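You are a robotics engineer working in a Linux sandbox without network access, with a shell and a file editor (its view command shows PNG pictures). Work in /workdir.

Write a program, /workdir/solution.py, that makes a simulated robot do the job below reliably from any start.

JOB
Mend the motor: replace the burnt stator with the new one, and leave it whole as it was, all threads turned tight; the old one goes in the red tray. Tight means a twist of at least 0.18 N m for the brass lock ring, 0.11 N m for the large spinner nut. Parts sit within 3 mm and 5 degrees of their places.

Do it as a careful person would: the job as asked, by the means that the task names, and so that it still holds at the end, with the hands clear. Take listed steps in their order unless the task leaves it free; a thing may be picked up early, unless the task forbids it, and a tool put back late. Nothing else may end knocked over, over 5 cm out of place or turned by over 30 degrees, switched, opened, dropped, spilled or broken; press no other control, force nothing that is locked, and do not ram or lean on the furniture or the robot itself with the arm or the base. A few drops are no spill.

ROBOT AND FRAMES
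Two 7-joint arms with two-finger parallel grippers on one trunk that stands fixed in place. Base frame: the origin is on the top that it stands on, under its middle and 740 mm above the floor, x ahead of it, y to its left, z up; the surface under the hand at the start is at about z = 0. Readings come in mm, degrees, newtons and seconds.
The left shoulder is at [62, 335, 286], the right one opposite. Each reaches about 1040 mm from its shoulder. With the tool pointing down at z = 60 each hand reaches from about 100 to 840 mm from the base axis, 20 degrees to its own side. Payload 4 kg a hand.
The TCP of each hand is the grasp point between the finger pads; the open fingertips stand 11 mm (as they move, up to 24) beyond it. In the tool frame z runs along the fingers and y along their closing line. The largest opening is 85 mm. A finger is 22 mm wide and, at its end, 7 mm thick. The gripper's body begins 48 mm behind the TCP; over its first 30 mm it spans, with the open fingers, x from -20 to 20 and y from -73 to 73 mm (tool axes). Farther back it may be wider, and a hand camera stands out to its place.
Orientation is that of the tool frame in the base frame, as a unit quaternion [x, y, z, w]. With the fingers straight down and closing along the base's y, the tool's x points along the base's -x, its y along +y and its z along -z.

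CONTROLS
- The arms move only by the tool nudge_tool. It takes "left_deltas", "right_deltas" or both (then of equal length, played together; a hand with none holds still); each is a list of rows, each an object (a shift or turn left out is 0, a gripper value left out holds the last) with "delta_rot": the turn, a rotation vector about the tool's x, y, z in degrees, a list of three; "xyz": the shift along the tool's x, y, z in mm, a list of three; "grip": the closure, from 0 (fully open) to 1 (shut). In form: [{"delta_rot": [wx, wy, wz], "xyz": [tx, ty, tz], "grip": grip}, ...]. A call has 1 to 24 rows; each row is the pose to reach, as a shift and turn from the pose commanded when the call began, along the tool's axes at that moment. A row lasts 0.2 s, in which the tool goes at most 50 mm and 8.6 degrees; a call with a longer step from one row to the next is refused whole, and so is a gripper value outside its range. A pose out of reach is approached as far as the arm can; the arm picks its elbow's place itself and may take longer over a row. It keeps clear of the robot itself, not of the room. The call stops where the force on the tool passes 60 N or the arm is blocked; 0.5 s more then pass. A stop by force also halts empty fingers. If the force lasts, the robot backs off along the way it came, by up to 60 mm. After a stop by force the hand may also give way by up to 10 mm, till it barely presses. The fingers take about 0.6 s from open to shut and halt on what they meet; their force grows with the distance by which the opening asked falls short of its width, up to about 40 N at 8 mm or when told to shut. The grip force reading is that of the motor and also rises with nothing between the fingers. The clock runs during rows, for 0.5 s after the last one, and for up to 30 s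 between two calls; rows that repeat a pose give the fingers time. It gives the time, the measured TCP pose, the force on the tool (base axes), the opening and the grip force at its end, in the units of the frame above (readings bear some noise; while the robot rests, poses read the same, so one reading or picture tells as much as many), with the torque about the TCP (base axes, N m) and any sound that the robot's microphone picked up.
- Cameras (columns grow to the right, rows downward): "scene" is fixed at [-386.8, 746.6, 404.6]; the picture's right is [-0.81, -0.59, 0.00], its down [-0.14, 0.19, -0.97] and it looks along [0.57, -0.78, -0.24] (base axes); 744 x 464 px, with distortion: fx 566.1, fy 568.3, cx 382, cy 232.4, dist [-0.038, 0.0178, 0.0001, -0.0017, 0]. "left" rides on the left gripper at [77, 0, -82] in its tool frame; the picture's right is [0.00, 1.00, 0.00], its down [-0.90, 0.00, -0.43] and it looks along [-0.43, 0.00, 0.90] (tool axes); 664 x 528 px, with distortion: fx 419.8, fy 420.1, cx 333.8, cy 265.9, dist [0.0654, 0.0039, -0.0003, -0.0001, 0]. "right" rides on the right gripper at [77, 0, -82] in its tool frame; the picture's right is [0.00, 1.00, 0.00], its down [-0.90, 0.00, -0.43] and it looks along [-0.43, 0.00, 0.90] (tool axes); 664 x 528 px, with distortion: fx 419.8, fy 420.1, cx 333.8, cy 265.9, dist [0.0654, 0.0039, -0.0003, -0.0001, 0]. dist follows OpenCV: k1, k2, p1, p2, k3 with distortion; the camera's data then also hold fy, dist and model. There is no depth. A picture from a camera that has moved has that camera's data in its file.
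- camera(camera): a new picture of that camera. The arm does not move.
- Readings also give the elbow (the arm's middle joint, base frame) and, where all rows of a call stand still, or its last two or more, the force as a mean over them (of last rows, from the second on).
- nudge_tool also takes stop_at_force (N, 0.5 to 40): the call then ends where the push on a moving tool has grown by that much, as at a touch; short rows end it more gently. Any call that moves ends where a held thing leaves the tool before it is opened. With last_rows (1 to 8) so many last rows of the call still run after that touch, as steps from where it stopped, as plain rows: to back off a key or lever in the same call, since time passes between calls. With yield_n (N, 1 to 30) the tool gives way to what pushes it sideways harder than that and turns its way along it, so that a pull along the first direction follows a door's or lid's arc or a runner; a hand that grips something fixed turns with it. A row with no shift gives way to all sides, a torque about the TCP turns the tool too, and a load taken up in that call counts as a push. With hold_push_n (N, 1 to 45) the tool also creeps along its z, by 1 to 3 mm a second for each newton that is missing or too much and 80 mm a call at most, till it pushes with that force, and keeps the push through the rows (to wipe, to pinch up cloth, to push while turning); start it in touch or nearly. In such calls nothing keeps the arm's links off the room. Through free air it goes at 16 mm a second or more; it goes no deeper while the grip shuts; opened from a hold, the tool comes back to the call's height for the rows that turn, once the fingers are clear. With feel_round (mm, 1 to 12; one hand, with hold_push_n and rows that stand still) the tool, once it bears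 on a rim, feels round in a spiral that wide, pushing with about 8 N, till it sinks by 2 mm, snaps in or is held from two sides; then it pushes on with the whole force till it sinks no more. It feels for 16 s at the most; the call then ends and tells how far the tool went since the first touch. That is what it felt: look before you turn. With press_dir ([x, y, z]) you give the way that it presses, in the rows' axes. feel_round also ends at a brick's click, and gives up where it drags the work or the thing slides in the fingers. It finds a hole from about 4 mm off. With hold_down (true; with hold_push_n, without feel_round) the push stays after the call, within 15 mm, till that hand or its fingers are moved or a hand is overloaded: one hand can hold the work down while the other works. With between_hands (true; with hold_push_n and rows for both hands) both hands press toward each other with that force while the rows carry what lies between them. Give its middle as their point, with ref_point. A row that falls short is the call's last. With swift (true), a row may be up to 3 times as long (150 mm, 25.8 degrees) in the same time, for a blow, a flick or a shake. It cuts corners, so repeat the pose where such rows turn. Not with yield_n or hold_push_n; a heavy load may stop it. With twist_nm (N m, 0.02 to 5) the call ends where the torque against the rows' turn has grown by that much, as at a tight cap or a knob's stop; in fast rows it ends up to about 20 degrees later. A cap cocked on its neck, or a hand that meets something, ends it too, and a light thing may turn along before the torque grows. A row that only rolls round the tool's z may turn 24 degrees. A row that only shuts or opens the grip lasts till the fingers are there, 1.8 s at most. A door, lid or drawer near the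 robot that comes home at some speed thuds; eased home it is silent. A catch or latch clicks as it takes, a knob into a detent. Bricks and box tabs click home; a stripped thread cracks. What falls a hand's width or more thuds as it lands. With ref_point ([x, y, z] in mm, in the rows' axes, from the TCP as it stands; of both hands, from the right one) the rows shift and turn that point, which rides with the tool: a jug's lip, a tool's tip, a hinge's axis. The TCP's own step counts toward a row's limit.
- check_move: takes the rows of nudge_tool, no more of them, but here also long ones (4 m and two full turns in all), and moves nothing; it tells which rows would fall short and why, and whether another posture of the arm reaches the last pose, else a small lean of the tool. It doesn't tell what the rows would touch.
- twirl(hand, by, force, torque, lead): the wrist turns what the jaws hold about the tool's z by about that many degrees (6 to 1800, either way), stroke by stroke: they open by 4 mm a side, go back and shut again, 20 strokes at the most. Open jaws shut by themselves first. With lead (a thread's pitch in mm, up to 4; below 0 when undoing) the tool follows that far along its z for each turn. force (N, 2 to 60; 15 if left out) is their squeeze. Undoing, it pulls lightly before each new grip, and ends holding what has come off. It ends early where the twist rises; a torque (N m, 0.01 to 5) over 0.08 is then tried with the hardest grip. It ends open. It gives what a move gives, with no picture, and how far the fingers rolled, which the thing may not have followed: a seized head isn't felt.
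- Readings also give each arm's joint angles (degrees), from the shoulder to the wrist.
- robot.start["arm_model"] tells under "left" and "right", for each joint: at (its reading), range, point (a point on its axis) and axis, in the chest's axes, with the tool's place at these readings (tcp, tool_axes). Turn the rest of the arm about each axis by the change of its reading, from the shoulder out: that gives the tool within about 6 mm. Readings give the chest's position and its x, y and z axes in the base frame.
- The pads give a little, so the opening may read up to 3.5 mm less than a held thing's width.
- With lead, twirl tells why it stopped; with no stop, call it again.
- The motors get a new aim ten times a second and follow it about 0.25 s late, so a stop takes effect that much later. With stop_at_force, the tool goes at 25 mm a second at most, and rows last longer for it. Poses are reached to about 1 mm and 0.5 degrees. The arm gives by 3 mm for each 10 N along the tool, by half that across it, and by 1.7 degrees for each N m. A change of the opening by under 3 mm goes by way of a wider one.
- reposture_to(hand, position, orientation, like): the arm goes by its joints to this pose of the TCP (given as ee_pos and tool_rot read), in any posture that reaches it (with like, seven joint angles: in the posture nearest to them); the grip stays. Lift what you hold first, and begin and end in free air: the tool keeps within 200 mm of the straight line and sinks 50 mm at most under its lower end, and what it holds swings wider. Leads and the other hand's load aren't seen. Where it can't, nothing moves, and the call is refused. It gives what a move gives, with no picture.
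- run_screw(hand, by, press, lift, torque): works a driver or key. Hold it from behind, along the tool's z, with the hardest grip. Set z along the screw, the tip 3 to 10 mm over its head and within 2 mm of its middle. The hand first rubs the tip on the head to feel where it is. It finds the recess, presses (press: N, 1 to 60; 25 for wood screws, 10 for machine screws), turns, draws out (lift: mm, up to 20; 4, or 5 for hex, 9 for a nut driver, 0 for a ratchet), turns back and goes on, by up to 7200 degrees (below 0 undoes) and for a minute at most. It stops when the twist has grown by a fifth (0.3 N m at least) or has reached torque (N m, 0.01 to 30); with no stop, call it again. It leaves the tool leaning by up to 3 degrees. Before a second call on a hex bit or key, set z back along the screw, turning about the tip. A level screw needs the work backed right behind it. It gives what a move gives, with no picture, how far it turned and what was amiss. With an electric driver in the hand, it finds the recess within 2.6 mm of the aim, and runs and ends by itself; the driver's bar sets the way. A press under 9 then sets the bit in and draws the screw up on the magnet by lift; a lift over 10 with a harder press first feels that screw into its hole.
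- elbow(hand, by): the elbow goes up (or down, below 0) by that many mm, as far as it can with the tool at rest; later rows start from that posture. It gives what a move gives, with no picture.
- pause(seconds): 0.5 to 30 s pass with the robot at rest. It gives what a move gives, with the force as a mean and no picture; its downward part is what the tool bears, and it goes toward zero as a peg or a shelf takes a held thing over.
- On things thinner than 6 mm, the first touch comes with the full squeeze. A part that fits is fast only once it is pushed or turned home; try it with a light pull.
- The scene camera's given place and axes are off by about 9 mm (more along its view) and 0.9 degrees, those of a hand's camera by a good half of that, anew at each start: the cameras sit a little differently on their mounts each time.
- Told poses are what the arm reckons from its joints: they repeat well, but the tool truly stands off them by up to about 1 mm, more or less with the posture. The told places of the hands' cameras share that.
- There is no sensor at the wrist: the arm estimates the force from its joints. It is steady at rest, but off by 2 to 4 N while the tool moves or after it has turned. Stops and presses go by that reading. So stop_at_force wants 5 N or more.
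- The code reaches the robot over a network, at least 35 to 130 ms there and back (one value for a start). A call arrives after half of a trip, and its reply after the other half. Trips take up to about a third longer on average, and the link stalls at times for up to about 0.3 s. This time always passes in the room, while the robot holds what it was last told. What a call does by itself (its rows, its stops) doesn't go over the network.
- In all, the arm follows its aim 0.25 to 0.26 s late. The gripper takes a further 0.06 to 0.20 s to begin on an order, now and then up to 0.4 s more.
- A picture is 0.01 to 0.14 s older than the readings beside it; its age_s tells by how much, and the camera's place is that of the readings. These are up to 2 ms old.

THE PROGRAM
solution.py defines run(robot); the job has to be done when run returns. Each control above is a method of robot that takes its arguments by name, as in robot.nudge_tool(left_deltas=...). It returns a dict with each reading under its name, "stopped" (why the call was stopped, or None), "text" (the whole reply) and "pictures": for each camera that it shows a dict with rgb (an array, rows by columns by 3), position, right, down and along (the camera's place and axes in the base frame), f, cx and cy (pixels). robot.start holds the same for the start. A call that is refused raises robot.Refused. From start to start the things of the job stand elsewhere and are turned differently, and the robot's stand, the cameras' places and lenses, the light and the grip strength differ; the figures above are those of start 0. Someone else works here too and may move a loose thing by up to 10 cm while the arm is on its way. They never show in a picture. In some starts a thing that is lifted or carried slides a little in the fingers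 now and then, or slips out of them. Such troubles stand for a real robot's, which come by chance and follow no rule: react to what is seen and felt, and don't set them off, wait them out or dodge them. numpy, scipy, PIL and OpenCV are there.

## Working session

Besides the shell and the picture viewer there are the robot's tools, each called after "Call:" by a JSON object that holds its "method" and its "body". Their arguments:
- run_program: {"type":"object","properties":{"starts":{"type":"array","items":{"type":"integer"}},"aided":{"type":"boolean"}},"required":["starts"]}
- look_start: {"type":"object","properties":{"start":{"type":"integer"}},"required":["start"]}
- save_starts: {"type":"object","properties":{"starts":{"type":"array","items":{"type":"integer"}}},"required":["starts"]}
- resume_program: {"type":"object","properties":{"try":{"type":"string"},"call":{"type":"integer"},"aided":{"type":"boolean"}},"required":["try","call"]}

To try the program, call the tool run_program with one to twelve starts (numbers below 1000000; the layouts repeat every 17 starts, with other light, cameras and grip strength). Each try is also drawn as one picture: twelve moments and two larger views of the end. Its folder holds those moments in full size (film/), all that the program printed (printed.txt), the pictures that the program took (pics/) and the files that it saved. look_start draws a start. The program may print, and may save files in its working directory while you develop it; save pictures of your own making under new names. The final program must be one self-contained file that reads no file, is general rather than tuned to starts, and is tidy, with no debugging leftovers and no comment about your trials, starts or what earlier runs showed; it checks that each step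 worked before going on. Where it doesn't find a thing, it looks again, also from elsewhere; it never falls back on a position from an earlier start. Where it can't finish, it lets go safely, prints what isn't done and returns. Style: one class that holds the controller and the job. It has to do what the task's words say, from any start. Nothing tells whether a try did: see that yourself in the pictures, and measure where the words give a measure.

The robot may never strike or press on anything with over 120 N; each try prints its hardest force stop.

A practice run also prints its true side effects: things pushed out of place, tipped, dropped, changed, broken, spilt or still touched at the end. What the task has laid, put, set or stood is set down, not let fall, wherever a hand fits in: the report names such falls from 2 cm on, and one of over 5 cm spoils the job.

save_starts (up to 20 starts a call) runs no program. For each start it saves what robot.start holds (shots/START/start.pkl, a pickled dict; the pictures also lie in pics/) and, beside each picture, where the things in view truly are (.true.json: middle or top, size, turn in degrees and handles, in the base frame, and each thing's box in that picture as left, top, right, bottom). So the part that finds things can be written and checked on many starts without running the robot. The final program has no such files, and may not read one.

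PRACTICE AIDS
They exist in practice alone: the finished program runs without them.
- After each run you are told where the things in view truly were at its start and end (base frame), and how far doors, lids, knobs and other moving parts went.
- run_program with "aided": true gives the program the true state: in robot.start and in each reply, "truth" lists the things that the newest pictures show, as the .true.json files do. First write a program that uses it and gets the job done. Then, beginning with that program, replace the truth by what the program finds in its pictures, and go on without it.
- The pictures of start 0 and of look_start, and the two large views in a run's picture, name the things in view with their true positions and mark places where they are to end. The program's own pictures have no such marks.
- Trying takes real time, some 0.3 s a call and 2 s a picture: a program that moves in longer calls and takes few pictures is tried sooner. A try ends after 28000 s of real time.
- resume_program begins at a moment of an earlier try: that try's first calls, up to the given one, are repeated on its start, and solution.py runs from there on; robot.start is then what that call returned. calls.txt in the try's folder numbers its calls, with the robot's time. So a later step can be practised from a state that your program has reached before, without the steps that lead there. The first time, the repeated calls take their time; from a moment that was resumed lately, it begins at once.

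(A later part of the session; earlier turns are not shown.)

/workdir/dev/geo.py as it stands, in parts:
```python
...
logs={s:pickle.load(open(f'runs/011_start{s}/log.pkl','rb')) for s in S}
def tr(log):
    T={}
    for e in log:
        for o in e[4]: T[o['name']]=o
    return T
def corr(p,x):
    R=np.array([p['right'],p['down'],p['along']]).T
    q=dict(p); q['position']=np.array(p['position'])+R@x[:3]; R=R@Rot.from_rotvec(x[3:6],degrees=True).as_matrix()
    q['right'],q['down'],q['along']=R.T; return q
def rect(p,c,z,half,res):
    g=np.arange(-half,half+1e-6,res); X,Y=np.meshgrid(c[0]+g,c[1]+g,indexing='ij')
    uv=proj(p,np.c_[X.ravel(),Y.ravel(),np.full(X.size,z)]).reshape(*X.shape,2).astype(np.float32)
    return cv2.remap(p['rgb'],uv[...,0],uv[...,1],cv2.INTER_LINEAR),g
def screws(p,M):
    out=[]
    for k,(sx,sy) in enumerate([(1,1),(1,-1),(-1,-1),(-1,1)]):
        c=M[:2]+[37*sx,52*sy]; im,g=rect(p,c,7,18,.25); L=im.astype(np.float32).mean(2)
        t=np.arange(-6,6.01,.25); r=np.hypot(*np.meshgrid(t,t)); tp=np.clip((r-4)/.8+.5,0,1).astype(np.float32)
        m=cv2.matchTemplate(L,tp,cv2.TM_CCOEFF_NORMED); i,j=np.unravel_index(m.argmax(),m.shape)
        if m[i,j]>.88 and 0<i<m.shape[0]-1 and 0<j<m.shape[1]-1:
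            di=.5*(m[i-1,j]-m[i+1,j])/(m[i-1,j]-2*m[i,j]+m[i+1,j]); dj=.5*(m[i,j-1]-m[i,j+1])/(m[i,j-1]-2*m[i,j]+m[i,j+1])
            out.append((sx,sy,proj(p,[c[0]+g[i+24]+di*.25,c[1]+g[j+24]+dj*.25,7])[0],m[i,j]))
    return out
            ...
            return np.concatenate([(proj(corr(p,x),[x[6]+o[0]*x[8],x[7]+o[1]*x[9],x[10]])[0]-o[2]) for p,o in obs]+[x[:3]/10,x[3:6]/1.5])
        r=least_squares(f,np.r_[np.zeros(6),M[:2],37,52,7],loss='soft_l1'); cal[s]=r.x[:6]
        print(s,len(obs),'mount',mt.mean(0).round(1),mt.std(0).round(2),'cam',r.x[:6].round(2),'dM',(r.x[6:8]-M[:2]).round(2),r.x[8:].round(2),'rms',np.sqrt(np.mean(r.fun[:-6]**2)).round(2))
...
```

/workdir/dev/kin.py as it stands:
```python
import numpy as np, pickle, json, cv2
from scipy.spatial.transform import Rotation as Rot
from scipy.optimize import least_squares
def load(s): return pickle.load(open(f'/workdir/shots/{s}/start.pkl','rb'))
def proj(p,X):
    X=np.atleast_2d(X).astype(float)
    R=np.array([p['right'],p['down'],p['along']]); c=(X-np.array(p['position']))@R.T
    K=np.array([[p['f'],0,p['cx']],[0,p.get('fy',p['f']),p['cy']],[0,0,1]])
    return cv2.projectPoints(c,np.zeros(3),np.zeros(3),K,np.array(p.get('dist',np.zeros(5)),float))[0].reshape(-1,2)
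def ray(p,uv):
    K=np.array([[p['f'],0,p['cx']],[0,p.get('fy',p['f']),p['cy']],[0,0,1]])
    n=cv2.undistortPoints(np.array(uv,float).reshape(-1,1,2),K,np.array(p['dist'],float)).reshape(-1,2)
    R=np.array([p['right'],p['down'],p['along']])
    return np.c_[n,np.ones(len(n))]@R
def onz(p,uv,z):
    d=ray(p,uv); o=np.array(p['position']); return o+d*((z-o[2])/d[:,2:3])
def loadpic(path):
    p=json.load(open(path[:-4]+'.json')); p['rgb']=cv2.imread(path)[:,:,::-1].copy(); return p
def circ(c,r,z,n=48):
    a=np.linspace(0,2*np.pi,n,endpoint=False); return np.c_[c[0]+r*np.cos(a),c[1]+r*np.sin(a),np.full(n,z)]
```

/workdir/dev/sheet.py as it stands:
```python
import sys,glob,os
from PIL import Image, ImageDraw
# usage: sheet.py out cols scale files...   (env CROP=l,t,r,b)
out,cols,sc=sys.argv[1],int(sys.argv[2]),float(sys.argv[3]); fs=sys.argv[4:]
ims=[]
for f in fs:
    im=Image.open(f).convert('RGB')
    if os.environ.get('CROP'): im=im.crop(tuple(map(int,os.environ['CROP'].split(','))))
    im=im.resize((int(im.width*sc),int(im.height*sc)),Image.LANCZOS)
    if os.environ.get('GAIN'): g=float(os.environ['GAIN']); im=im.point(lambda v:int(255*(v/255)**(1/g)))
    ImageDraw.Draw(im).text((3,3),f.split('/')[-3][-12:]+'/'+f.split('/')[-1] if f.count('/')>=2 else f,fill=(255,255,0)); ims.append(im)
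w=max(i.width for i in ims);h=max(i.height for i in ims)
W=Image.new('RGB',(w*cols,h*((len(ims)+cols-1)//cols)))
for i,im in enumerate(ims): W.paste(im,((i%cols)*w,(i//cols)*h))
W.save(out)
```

View /workdir/pics/a.png

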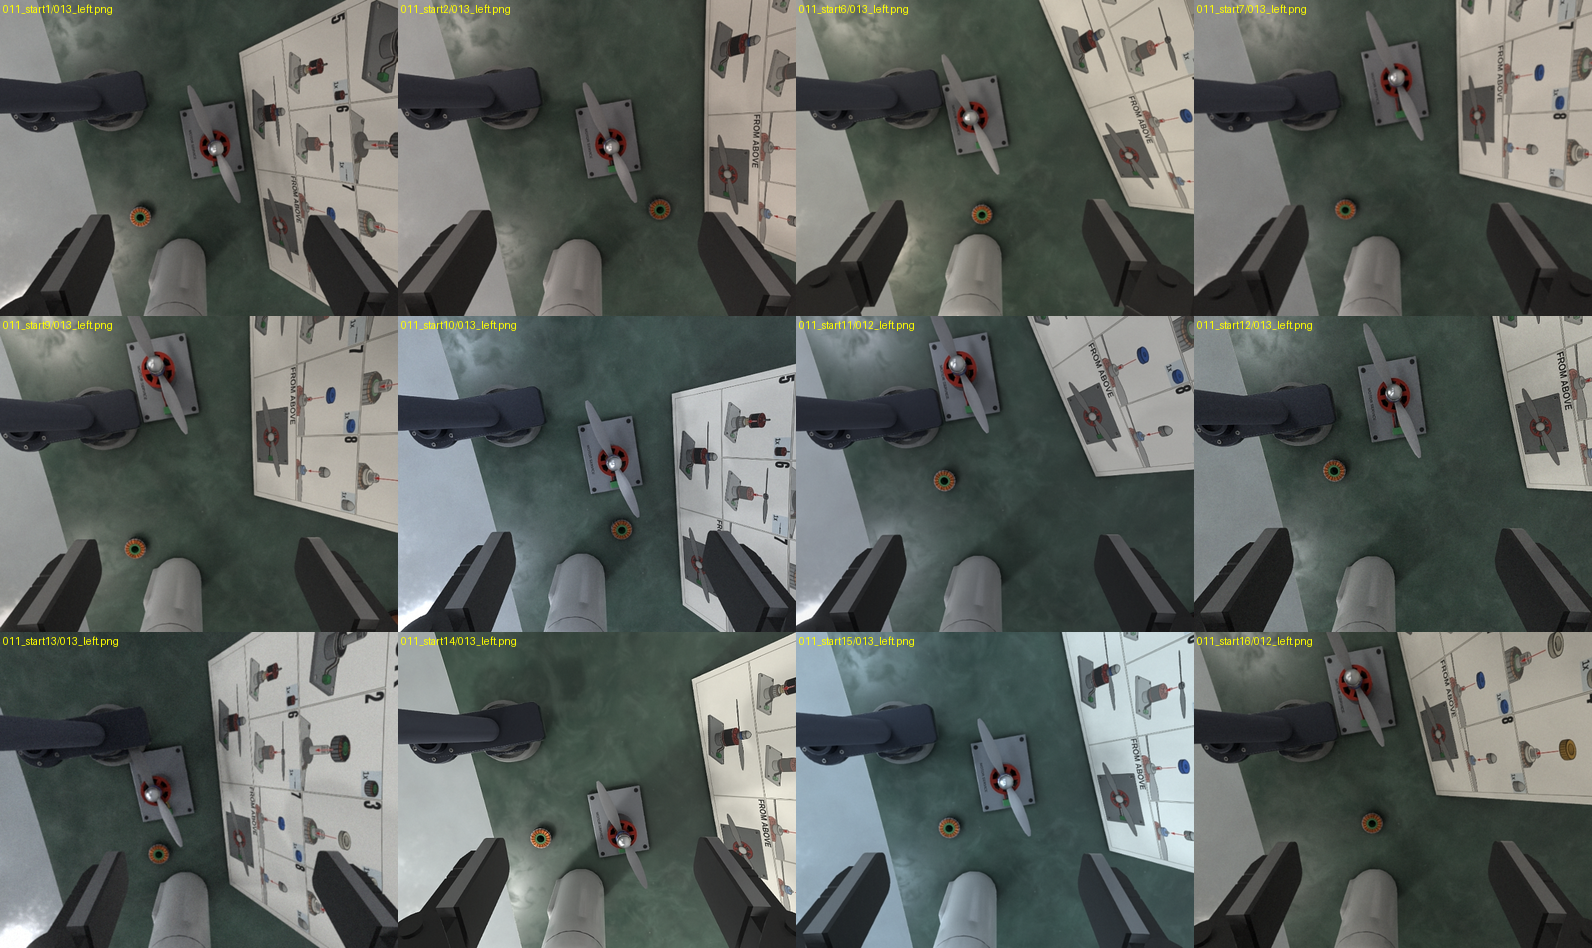

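```bash
cd /workdir && for r in 002 003 004 005 006 007 008 009 010; do echo $r $(ls runs/${r}_start0/pics/*.png | xargs -n1 basename | tr '\n' ' '); done; tail -40 runs/010_start0/printed.txt | cut -c1-300
```

```text
002 000_left.png 000_right.png 000_scene.png 005_right.png 008_right.png 010_right.png 012_right.png 014_right.png 018_right.png 022_right.png 024_right.png
003 000_left.png 000_right.png 000_scene.png 005_left.png 007_left.png 009_left.png 011_left.png 014_left.png 018_left.png 020_left.png 022_left.png 023_scene.png 028_left.png 030_left.png 032_left.png
004 000_left.png 000_right.png 000_scene.png 035_left.png 037_left.png 040_left.png 048_left.png
005 050_left.png 055_left.png 059_left.png 061_left.png 063_left.png 066_left.png 069_left.png 070_scene.png 072_left.png 074_left.png
006 087_left.png 093_left.png 100_left.png 106_left.png 112_left.png 118_left.png 124_left.png 130_left.png 136_left.png
007 142_left.png 144_left.png
008 152_left.png 157_left.png 160_left.png 162_left.png 170_left.png 176_left.png 180_left.png 182_left.png 184_left.png 192_left.png 199_left.png 202_left.png 204_left.png 206_left.png 209_left.png 212_left.png 213_scene.png
009 219_left.png 225_left.png 227_left.png 231_left.png 237_left.png 243_left.png 245_left.png 249_left.png 255_left.png 261_left.png 263_left.png 266_left.png 271_left.png 277_left.png 282_left.png 287_left.png 293_left.png 298_left.png 304_left.png 309_left.png 315_left.png 320_left.png 325_left.png
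010 341_left.png 346_left.png 352_left.png 358_left.png 360_left.png 362_left.png 365_left.png 369_left.png 381_left.png
 t 470.3 p [159.9, -99.9, 88.4] az 70.8 F [1.1, -0.2, -0.5] T [-0.12, 0.36, 0.54] gap 24.8 gf 39.9 q [92, 35, 22, 106, -19, 43, -130] [] 
   T brass lock ring [160.0, -100.0, 67.0] [26.0, 26.0, 9.0] yaw 56.0 tilt 0 [63.0, 72.0]
pause t 472.5 p [159.9, -99.9, 88.4] az 69.8 F [2.7, -0.7, -0.1] T [-0.07, 0.5, 0.07] gap 36.0 gf 0.0 q [92, 35, 22, 105, -18, 43, -130] [] 
twirl t 484.1 p [159.8, -100.1, 88.4] az 70.0 F [1.2, -0.1, -0.7] T [-0.24, 0.27, 0.06] gap 38.0 gf 0.1 q [92, 35, 22, 105, -18, 44, -130] ['fingers rolled: 0.0', 'strokes: 2', 'stopped: the twist at the wrist rose to the torque asked for'] the twist at the wrist rose to the torque asked for
   T brass lock ring [160.0, -100.0, 67.0] [26.0, 26.0, 9.0] yaw 56.0 tilt 0 [63.0, 72.0]
exact t 490.1 p [170.3, 109.2, 45.1] az 105.0 F [0.7, 0.0, -0.9] T [-0.3, 0.2, 0.03] gap 68.0 gf 0.0 q [77, 27, 18, 143, -35, 13, -132] [] 
 t 491.8 p [170.0, 109.2, 45.0] az 105.0 F [1.0, 1.2, -1.0] T [-0.36, 0.2, 0.09] gap 47.9 gf 40.0 q [76, 27, 17, 143, -35, 13, -132] [] 
exact t 498.5 p [160.0, -100.5, 124.2] az 105.0 F [-0.9, 0.7, -3.4] T [-0.18, -0.12, -0.01] gap 47.9 gf 39.8 q [100, 33, 33, 104, -22, 50, -161] [] 
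   T long propeller [161.0, -100.0, 128.0] [200.0, 19.0, 9.0] yaw -74.0 tilt 0 [123.0, 132.0]
   T rotor bell [160.0, -100.0, 113.0] [49.0, 49.0, 67.0] yaw -89.0 tilt 0 [79.0, 146.0]
   T large spinner nut [160.0, -101.0, 150.0] [22.0, 22.0, 23.0] yaw -89.0 tilt 0 [139.0, 161.0]
in t 503.4 p [159.8, -100.1, 81.9] az 105.0 F [0.6, -0.2, -0.9] T [-0.06, 0.13, 0.08] gap 47.9 gf 39.5 q [98, 37, 31, 106, -26, 44, -158] ['heard: snap'] stopped in row 20 (left hand): the force on the tool changed by as much as was asked; the commanded pose now l
   T long propeller [160.0, -100.0, 86.0] [200.0, 19.0, 9.0] yaw -74.0 tilt 0 [81.0, 90.0]
   T rotor bell [160.0, -100.0, 71.0] [49.0, 49.0, 67.0] yaw -89.0 tilt 0 [37.0, 104.0]
   T large spinner nut [160.0, -100.0, 108.0] [22.0, 22.0, 23.0] yaw -89.0 tilt 0 [96.0, 119.0]
in t 505.5 p [159.8, -100.1, 81.9] az 105.0 F [-3.3, 1.7, 10.5] T [0.07, -0.04, -0.01] gap 47.9 gf 39.9 q [98, 37, 31, 106, -26, 44, -158] [] 
   T long propeller [160.0, -100.0, 86.0] [200.0, 19.0, 9.0] yaw -74.0 tilt 0 [81.0, 90.0]
   T rotor bell [160.0, -100.0, 71.0] [49.0, 49.0, 67.0] yaw -89.0 tilt 0 [37.0, 104.0]
   T large spinner nut [160.0, -100.0, 108.0] [22.0, 22.0, 23.0] yaw -89.0 tilt 0 [96.0, 119.0]
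 t 506.7 p [159.8, -100.1, 81.9] az 105.0 F [-2.3, -2.7, -2.0] T [0.14, -0.16, 0.08] gap 47.9 gf 39.4 q [98, 37, 31, 106, -26, 44, -158] [] 
 t 507.8 p [159.8, -100.1, 81.9] az 104.5 F [0.0, -0.1, 0.0] T [0.0, 0.11, -0.02] gap 47.9 gf 39.2 q [98, 37, 30, 106, -26, 44, -158] [] stopped in row 3 (left hand): the torque grew by the amount asked; the commanded pose is now the measured one
   T long propeller [160.0, -100.0, 86.0] [200.0, 19.0, 9.0] yaw -75.0 tilt 0 [81.0, 90.0]
   T rotor bell [160.0, -100.0, 71.0] [49.0, 49.0, 67.0] yaw -90.0 tilt 0 [37.0, 104.0]
   T large spinner nut [160.0, -100.0, 108.0] [22.0, 22.0, 23.0] yaw -90.0 tilt 0 [96.0, 119.0]
 t 509.1 p [159.8, -100.1, 81.9] az 104.9 F [1.2, 0.1, 0.4] T [-0.07, 0.18, 0.02] gap 47.9 gf 39.5 q [98, 37, 31, 106, -26, 44, -158] [] 
   T long propeller [160.0, -100.0, 86.0] [200.0, 19.0, 9.0] yaw -74.0 tilt 0 [81.0, 90.0]
   T rotor bell [160.0, -100.0, 71.0] [49.0, 49.0, 67.0] yaw -89.0 tilt 0 [37.0, 104.0]
   T large spinner nut [160.0, -100.0, 108.0] [22.0, 22.0, 23.0] yaw -89.0 tilt 0 [96.0, 119.0]
exact t 514.2 p [160.5, -99.7, 122.0] az 60.1 F [3.8, -1.6, 0.1] T [0.07, 0.55, 0.01] gap 65.3 gf 0.0 q [91, 31, 20, 104, -14, 47, -124] [] 
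pause t 516.7 p [159.6, -100.0, 121.8] az 59.7 F [0.4, 0.9, 2.1] T [-0.25, 0.36, 0.0] gap 21.1 gf 40.3 q [91, 31, 20, 104, -14, 47, -124] [] 
 t 518.0 p [159.6, -100.0, 121.8] az 58.9 F [0.2, 0.2, 1.2] T [-0.29, 0.44, -0.01] gap 21.1 gf 40.1 q [91, 31, 20, 104, -14, 47, -123] [] 
 t 519.4 p [159.7, -100.0, 121.8] az 58.0 F [0.4, 0.3, 1.2] T [-0.3, 0.46, -0.02] gap 21.1 gf 39.9 q [90, 31, 20, 104, -14, 47, -122] [] 
 t 520.8 p [159.7, -100.0, 121.8] az 57.2 F [1.8, -0.1, 0.1] T [-0.06, 0.42, -0.08] gap 21.1 gf 39.8 q [90, 31, 20, 104, -13, 47, -122] [] 
 t 522.1 p [159.7, -100.0, 121.8] az 56.3 F [2.0, 0.6, 0.7] T [-0.11, 0.4, -0.04] gap 21.1 gf 39.3 q [90, 31, 19, 104, -13, 47, -121] [] 
 t 523.7 p [159.6, -99.9, 121.8] az 54.2 F [1.7, 1.4, -0.5] T [-0.27, 0.33, -0.03] gap 21.1 gf 39.6 q [90, 31, 19, 104, -13, 47, -119] [] 
 t 525.3 p [159.6, -99.9, 121.8] az 52.0 F [1.8, -0.9, -0.9] T [-0.24, 0.6, -0.01] gap 21.1 gf 39.5 q [90, 31, 18, 104, -12, 46, -118] [] 
   T long propeller [160.0, -100.0, 86.0] [200.0, 19.0, 9.0] yaw -83.0 tilt 0 [81.0, 90.0]
   T rotor bell [160.0, -100.0, 71.0] [49.0, 49.0, 67.0] yaw -98.0 tilt 0 [37.0, 104.0]
   T large spinner nut [160.0, -100.0, 108.0] [22.0, 22.0, 23.0] yaw -98.0 tilt 0 [96.0, 119.0]
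pause t 527.6 p [159.9, -99.8, 121.8] az 52.0 F [2.8, -0.1, 1.3] T [-0.05, 0.43, -0.09] gap 50.2 gf 0.0 q [89, 31, 18, 104, -12, 47, -117] [] 
```

```bash
cd /workdir && python3 dev/sheet.py pics/a.png 4 0.6 runs/004_start0/pics/{035,040,048}_left.png runs/005_start0/pics/{055,059,061}_left.png runs/007_start0/pics/{142,144}_left.png runs/008_start0/pics/{160,162,176,182,184,202,206}_left.png runs/009_start0/pics/225_left.png
```

```text
(no output)
```

View /workdir/pics/a.png

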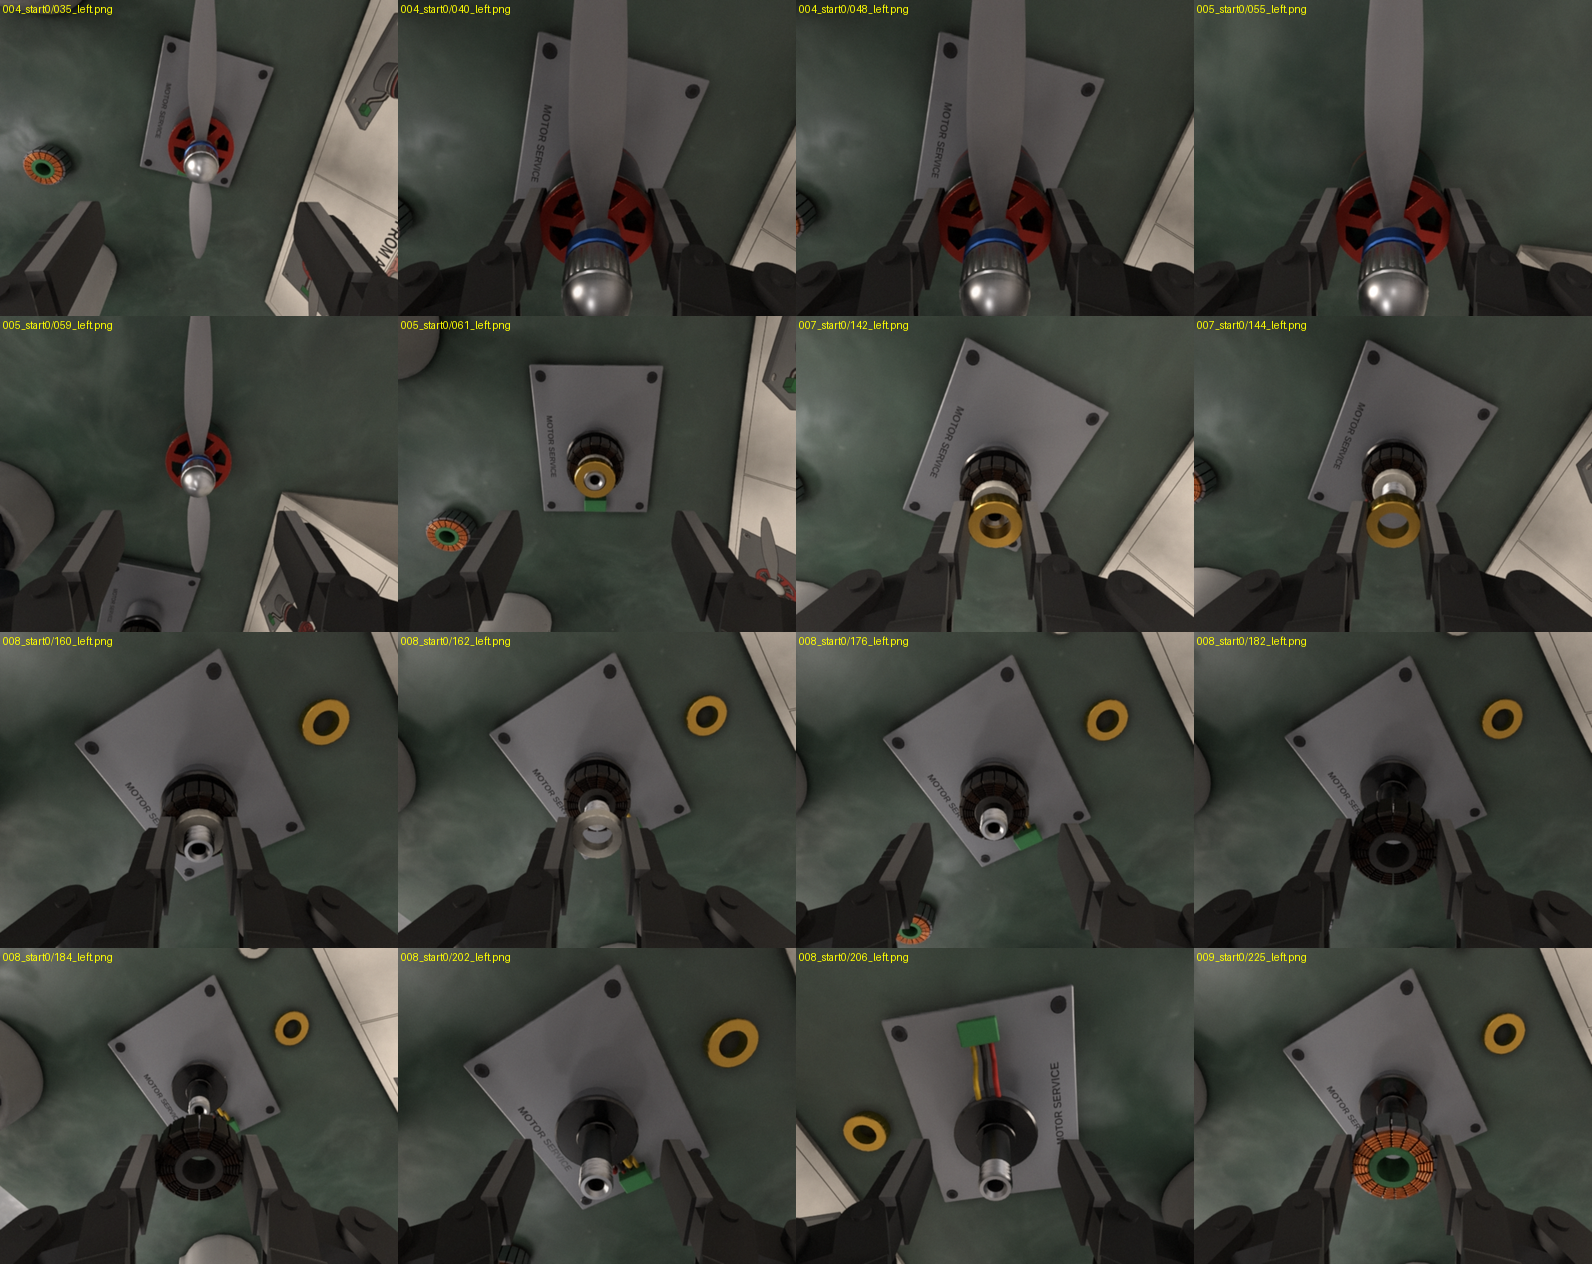

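```bash
cd /workdir && ls pics; python3 dev/sheet.py pics/a.png 4 0.6 runs/002_start0/pics/0{05,08,10,12,14,18,22,24}_right.png runs/003_start0/pics/0{05,07,09,11}_left.png
```

```text
a.png
sc0.png
sc1.png
sc2.png
z.png
z2.png
```

View /workdir/pics/a.png

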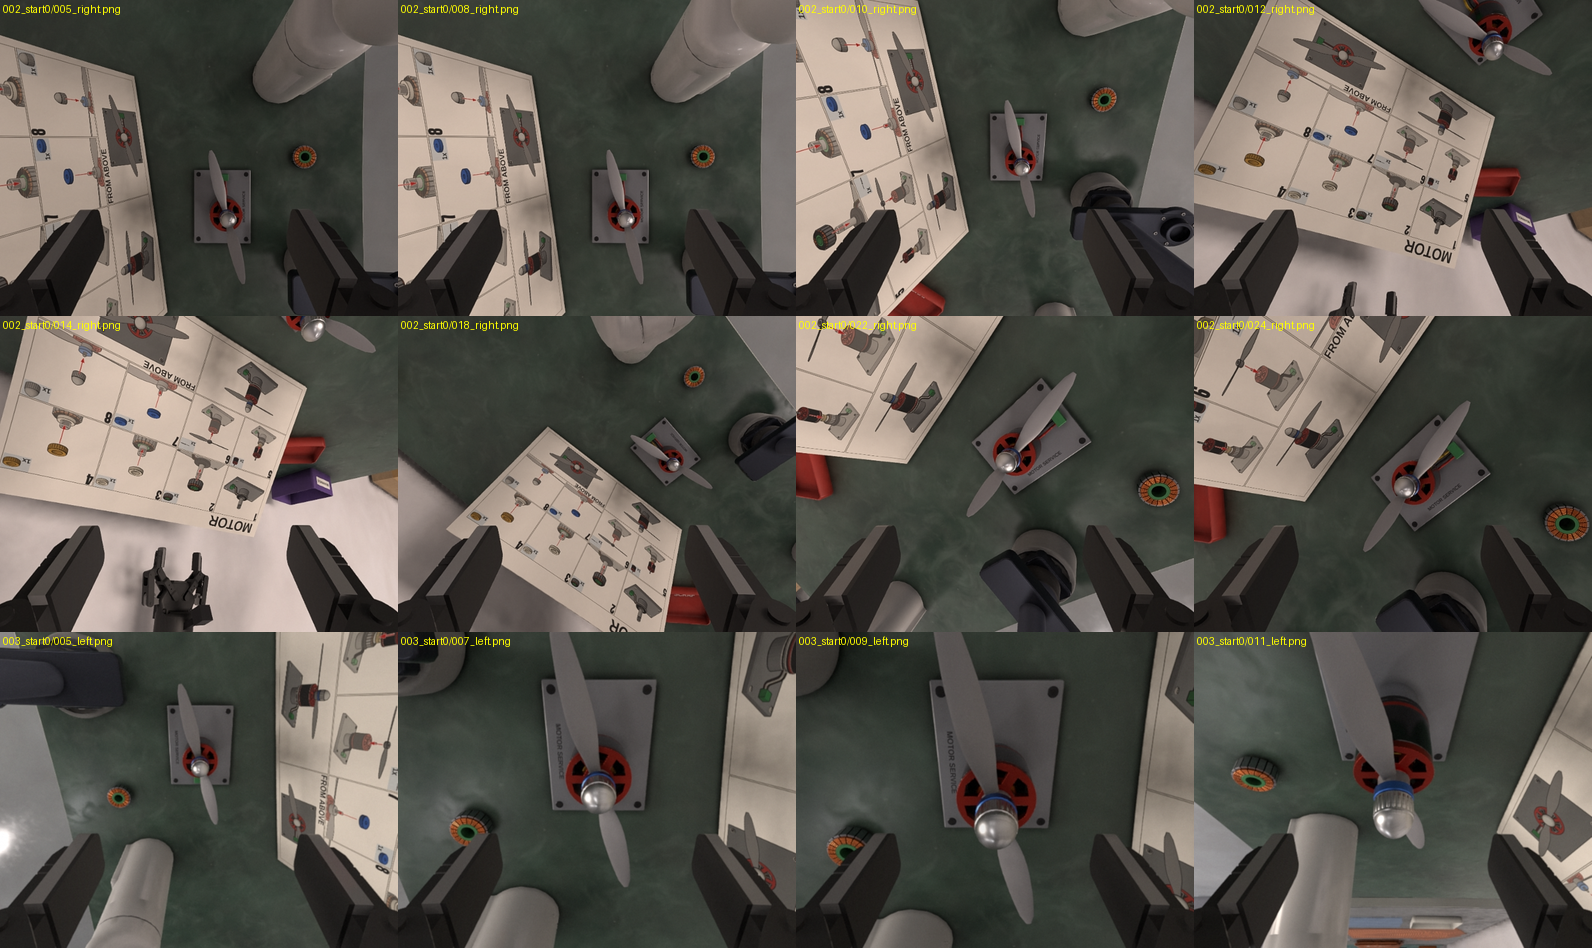

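```bash
cd /workdir && cat > dev/t1.py <<'E'
from geo import *
s=load(0); m=s['arm_model']['left']; print(m.keys() if isinstance(m,dict) else m)
print([j['range'] for j in m['joints']] if 'joints' in m else m)
for k in range(17):
    s=load(k); print(k,s['left_ee_pos'],s['right_ee_pos'],np.round(s['left_joint angles']),s['chest position'])
cal=pickle.load(open('dev/cal.pkl','rb'))
rows=[]
for s in S:
    log=logs[s];T=tr(log); ims=[]
    for e,name,z,half in ((log[2],'new stator',18,35),(log[2],'rotor bell',81,35),(log[4],'rotor bell',81,35),(log[0],'red tray',28,105),(log[3],'rotor bell',86,105)):
        c=T[name]['centre'] if name in T else [0,0]
        im,g=rect(corr(e[1],cal[s]),c,z,half,half/65); ims.append(im[:130,:130])
    rows.append(np.vstack(ims))
cv2.imwrite('pics/a.png',np.hstack(rows)[:,:,::-1])
E
python3 dev/t1.py; python3 dev/sheet.py pics/b.png 6 0.4 $(for s in 1 2 6 7 9 10 11 12 13 14 15 16; do ls runs/011_start$s/pics/*left.png | sed -n 2,3p; done)
```

```text
dict_keys(['at', 'range', 'point', 'axis', 'slides', 'tcp', 'tool_axes'])
{'at': [23.91, 38.33, -17.7, 54.03, 10.84, 89.03, 141.84], 'range': [[-175.0, 175.0], [-126.0, 126.0], [-175.0, 175.0], [2.0, 145.0], [-175.0, 175.0], [-117.0, 117.0], [-175.0, 175.0]], 'point': [[60.0, 330.0, -128.3], [62.2, 334.9, 0.0], [184.0, 287.9, 165.1], [299.5, 230.1, 331.3], [459.5, 96.4, 328.9], [542.7, 30.8, 327.1], [542.5, 30.6, 159.6]], 'axis': [[0.0, 0.0, -1.0], [0.4053, 0.9142, 0.0], [0.5669, -0.2513, 0.7845], [0.6041, 0.7743, -0.1886], [0.7862, -0.6177, -0.0173], [0.6178, 0.7864, -0.0005], [-0.0006, -0.0002, -1.0]], 'slides': [False, False, False, False, False, False, False], 'tcp': [542.4, 30.6, 17.6], 'tool_axes': [[-1.0, -0.0001, 0.0006], [-0.0001, 1.0, -0.0002], [-0.0006, -0.0002, -1.0]]}
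0 [542.3, 30.7, 303.5] [369.2, -274.7, 362.1] [ 24.  38. -18.  54.  11.  89. 142.] [-0.1, -0.2, 285.5]
1 [459.8, -8.3, 364.5] [341.8, -307.2, 373.2] [ 34.  31. -12.  55.   6.  95. 136.] [-0.1, -0.0, 285.9]
2 [453.2, 78.1, 340.4] [495.9, -414.1, 299.9] [ 20.  23. -19.  73.   7.  85. 141.] [0.0, -0.1, 285.9]
3 [500.1, 212.2, 294.2] [441.6, -128.5, 319.6] [-16.  29. -50.  82.  22.  80. 146.] [-0.1, 0.0, 285.8]
4 [421.6, 185.0, 372.6] [362.1, -103.2, 346.1] [ -8.  14. -38.  82.   8.  87. 150.] [0.1, 0.0, 285.9]
5 [459.7, 4.6, 380.9] [371.0, -271.1, 330.5] [ 33.  30. -12.  54.   6.  97. 137.] [-0.1, 0.1, 285.6]
6 [362.6, 100.6, 373.8] [509.1, -372.1, 326.1] [ 21.  10. -20.  84.   3.  87. 139.] [-0.1, 0.1, 285.8]
7 [387.1, 249.7, 358.5] [368.2, -78.4, 354.5] [-13.   4. -29.  93.   2.  83. 164.] [0.0, 0.1, 285.8]
8 [410.1, 207.1, 316.0] [442.5, -124.2, 319.9] [-34.  25. -77.  94.  25.  81. 134.] [0.0, -0.1, 286.0]
9 [397.3, 370.7, 316.2] [373.4, -47.9, 360.9] [115. -48.  67. 101.  44.  99. 131.] [-0.0, -0.0, 285.8]
10 [542.8, 26.1, 322.3] [483.8, -435.3, 366.4] [ 25.  39. -18.  50.  11.  93. 142.] [-0.1, -0.1, 285.9]
11 [433.2, 624.6, 296.3] [373.5, 45.7, 382.3] [ -26.   24.   20.   79.   -8.   78. -134.] [-0.3, -0.1, 285.9]
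12 [424.3, 340.1, 354.2] [372.8, -50.6, 309.5] [-57.  34. -95.  88.  34.  94. 144.] [0.2, -0.1, 285.9]
13 [454.6, -63.4, 389.2] [485.3, -226.5, 244.1] [ 50.  37.  14.  40.  -9. 104. 140.] [0.1, 0.0, 285.9]
14 [458.7, -34.2, 388.7] [415.6, -473.8, 345.1] [ 43.  33.   3.  45.  -2. 101. 139.] [0.2, 0.1, 285.8]
15 [459.6, 19.3, 361.3] [462.1, -403.0, 377.5] [ 39.  27.   2.  61.  -1.  92. 143.] [-0.0, -0.0, 285.9]
16 [410.4, 465.9, 369.8] [376.1, 9.5, 346.9] [   5.    9.   32.   86.   -5.   86. -153.] [0.1, 0.1, 286.0]
```

View /workdir/pics/a.png

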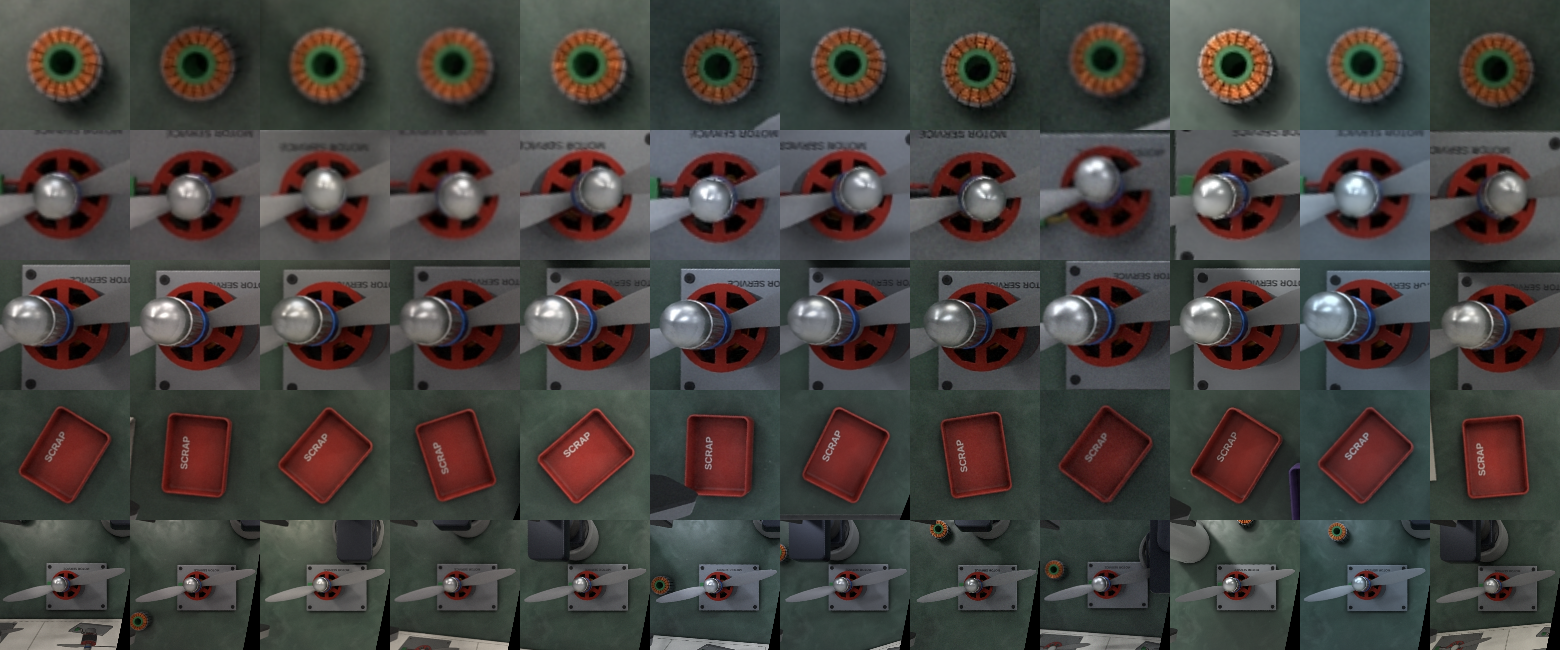

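View /workdir/pics/b.png

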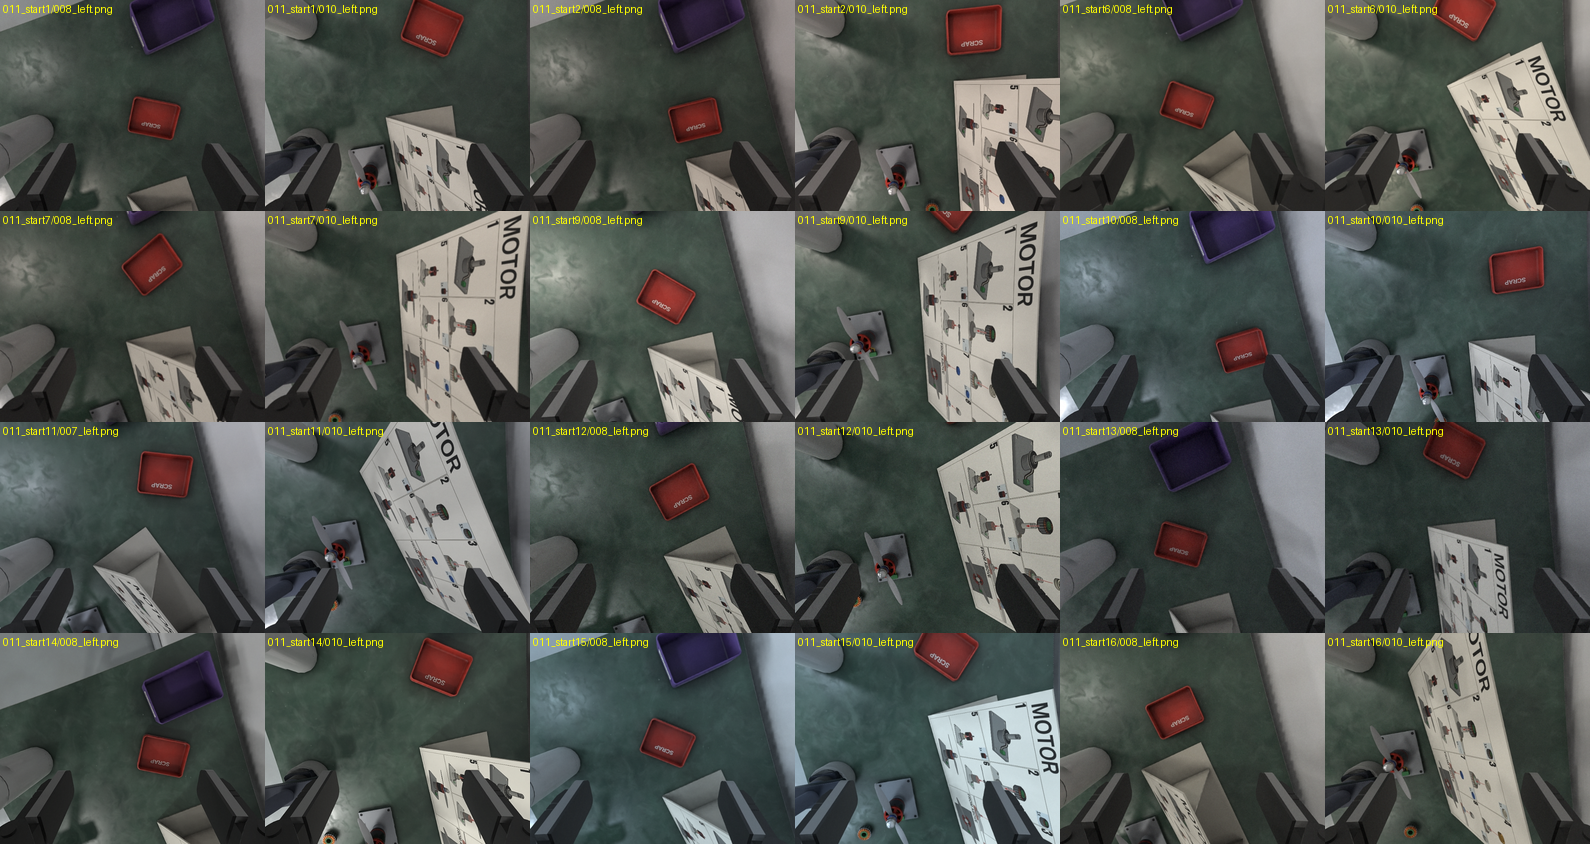

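```bash
cd /workdir && sed -i 's/\[37\*sx,52\*sy\]; im,g=rect(p,c,7,18,.25)/[42*sx,57*sy]; im,g=rect(p,c,10,20,.25)/; s/dj\*.25,7\])/dj*.25,10])/; s/M\[:2\],37,52,7\]/M[:2],42,57,10]/' dev/geo.py && python3 dev/geo.py && cat > dev/t2.py <<'E'
from geo import *
import glob
M=np.array([160,-100,0.])
fs=sorted(glob.glob('runs/00[4-9]_start0/pics/*_left.png')+glob.glob('runs/010_start0/pics/*_left.png'))
obs=[(p,o) for p in map(loadpic,fs) for o in screws(p,M)]
def f(x): return np.concatenate([(proj(corr(p,x),[x[6]+o[0]*x[8],x[7]+o[1]*x[9],x[10]])[0]-o[2]) for p,o in obs]+[x[:3]/10,x[3:6]/1.5])
r=least_squares(f,np.r_[np.zeros(6),M[:2],42,57,10],loss='soft_l1'); print(len(obs),r.x.round(2),np.sqrt(np.mean(r.fun[:-6]**2)))
cal=pickle.load(open('dev/cal.pkl','rb')); cal[0]=r.x[:6]; pickle.dump(cal,open('dev/cal.pkl','wb'))
M=r.x[6:8]; ims=[]
for f,z,rs in (('004_start0/pics/040',81,(24.5,)),('005_start0/pics/061',72,(13,7)),('007_start0/pics/142',75,(13,7)),('008_start0/pics/160',63,(12.5,7.5)),('008_start0/pics/176',57,(20,11,7)),('008_start0/pics/202',73,(6.5,3)),('009_start0/pics/231',57,(20,11,7)),('009_start0/pics/237',57,(20,11,7))):
    p=corr(loadpic(f'runs/{f}_left.png'),cal[0]); im,g=rect(p,M,z,30,.15)
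    im=(255*(im/255)**.6).astype(np.uint8)
    for q in rs:
        for a in np.arange(0,6.28,.15): cv2.circle(im,(int(round(200+q/.15*np.cos(a))),int(round(200+q/.15*np.sin(a)))),1,(0,255,255),-1)
    ims.append(im[:400,:400])
cv2.imwrite('pics/a.png',np.vstack([np.hstack(ims[:4]),np.hstack(ims[4:])])[:,:,::-1])
ims=[]
for s,k in ((1,2),(6,1),(7,1),(11,0),(16,0),(13,2)):
    L=tr(logs[s])['leaflet']; p=corr(logs[s][k][1],cal[s]); a=np.radians(L['yaw']+90); n=np.array([np.cos(a),np.sin(a),0]); t=np.array([-n[1],n[0],0]); c=np.array(L['centre'])*[1,1,0]
    im=p['rgb'].copy()
    for pts in ([(-96.5,-210,0),(-96.5,210,0),(38,210,265),(38,-210,265)],[(-96.5,-210,0),(-96.5,210,0),(96.5,210,0),(96.5,-210,0)]):
        P=np.array([c+n*u+t*v+[0,0,w] for u,v,w in pts])
        for i in range(4):
            for uv in proj(p,np.linspace(P[i],P[(i+1)%4],30)):
                if abs(uv).max()<2000: cv2.circle(im,tuple(np.round(uv).astype(int).tolist()),1,(255,0,255),-1)
    ims.append(cv2.resize(im,None,fx=.8,fy=.8,interpolation=cv2.INTER_AREA))
cv2.imwrite('pics/b.png',np.vstack([np.hstack(ims[:3]),np.hstack(ims[3:])])[:,:,::-1])
E
python3 dev/t2.py
```

```text
1 19 mount [ 76.   -0.1 -82.1] [0.62 0.74 0.16] cam [-4.06 -0.11  1.37  0.13  0.04  0.05] dM [-0.59 -1.22] [42.01 56.95 13.56] rms 0.16
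2 20 mount [ 76.4   0.5 -81.9] [0.65 0.3  0.17] cam [ 0.2   0.96 11.21  0.12  0.04 -0.47] dM [ 0.19 -0.28] [41.97 56.96 10.11] rms 0.11
6 19 mount [ 76.1   0.2 -82. ] [0.62 0.41 0.23] cam [ 1.62  1.29 -3.9  -0.24 -0.34  0.21] dM [-0.05 -1.14] [41.99 56.95  9.39] rms 0.1
7 20 mount [ 76.6  -0.8 -81.8] [0.5  0.8  0.22] cam [-1.09  0.47 -3.1  -0.23 -0.01  0.53] dM [-0.17 -0.61] [42.12 57.1  10.55] rms 0.11
9 17 mount [ 77.5  -0.3 -81.6] [0.7  0.37 0.27] cam [-1.1  -1.67  3.61  0.55  0.98  0.27] dM [-0.05  0.98] [42.03 56.93 13.49] rms 0.13
10 19 mount [ 77.8   0.2 -81.8] [0.51 0.85 0.12] cam [-4.32 -4.35  2.67 -0.58  0.    0.43] dM [1.17 1.26] [42.24 57.26  9.58] rms 0.2
11 16 mount [ 77.6  -0.2 -81.6] [0.76 0.44 0.31] cam [-1.57 -2.68  1.78  0.19 -0.1   0.14] dM [-0.08  1.5 ] [41.93 56.97 12.15] rms 0.13
12 20 mount [ 77.6   0.4 -81.8] [0.29 0.86 0.09] cam [-1.98  1.31 11.91  0.5   0.83 -0.17] dM [0.94 1.16] [41.96 56.84  9.84] rms 0.1
13 16 mount [ 76.6  -0.8 -81.8] [0.58 0.57 0.08] cam [-9.65 -3.26 -0.11  0.38  0.15  0.4 ] dM [-1.93  0.69] [41.87 56.87 12.25] rms 0.09
14 19 mount [ 76.3  -0.1 -81.8] [0.39 0.48 0.27] cam [-0.75  1.54  2.43  0.24 -0.14  0.14] dM [-0.11 -1.37] [42.06 57.06  8.7 ] rms 0.22
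15 19 mount [ 76.5  -0.5 -81.8] [0.39 0.54 0.16] cam [ 4.97 -5.27  2.71 -0.3   0.13 -0.34] dM [-0.77 -1.01] [42.14 57.19 10.69] rms 0.1
16 17 mount [ 77.2   1.  -82.1] [0.56 0.75 0.13] cam [-0.8  -2.25  5.43 -0.11  0.29  0.08] dM [ 1.44 -0.75] [42.01 56.9   8.01] rms 0.17
{'name': 'new stator', 'centre': [156.0, -244.0, 9.0], 'size': [40.0, 40.0, 18.0], 'yaw': 179.0, 'tilt': 0, 'foot_top_z': [0.0, 18.0]}
179 [ 1.6000e-01  4.1500e+00  4.1800e+00  2.6000e-01  7.0000e-02 -1.2000e-01
  1.5887e+02 -9.9930e+01  4.2050e+01  5.7070e+01  1.0610e+01] 0.32097043702034345
```

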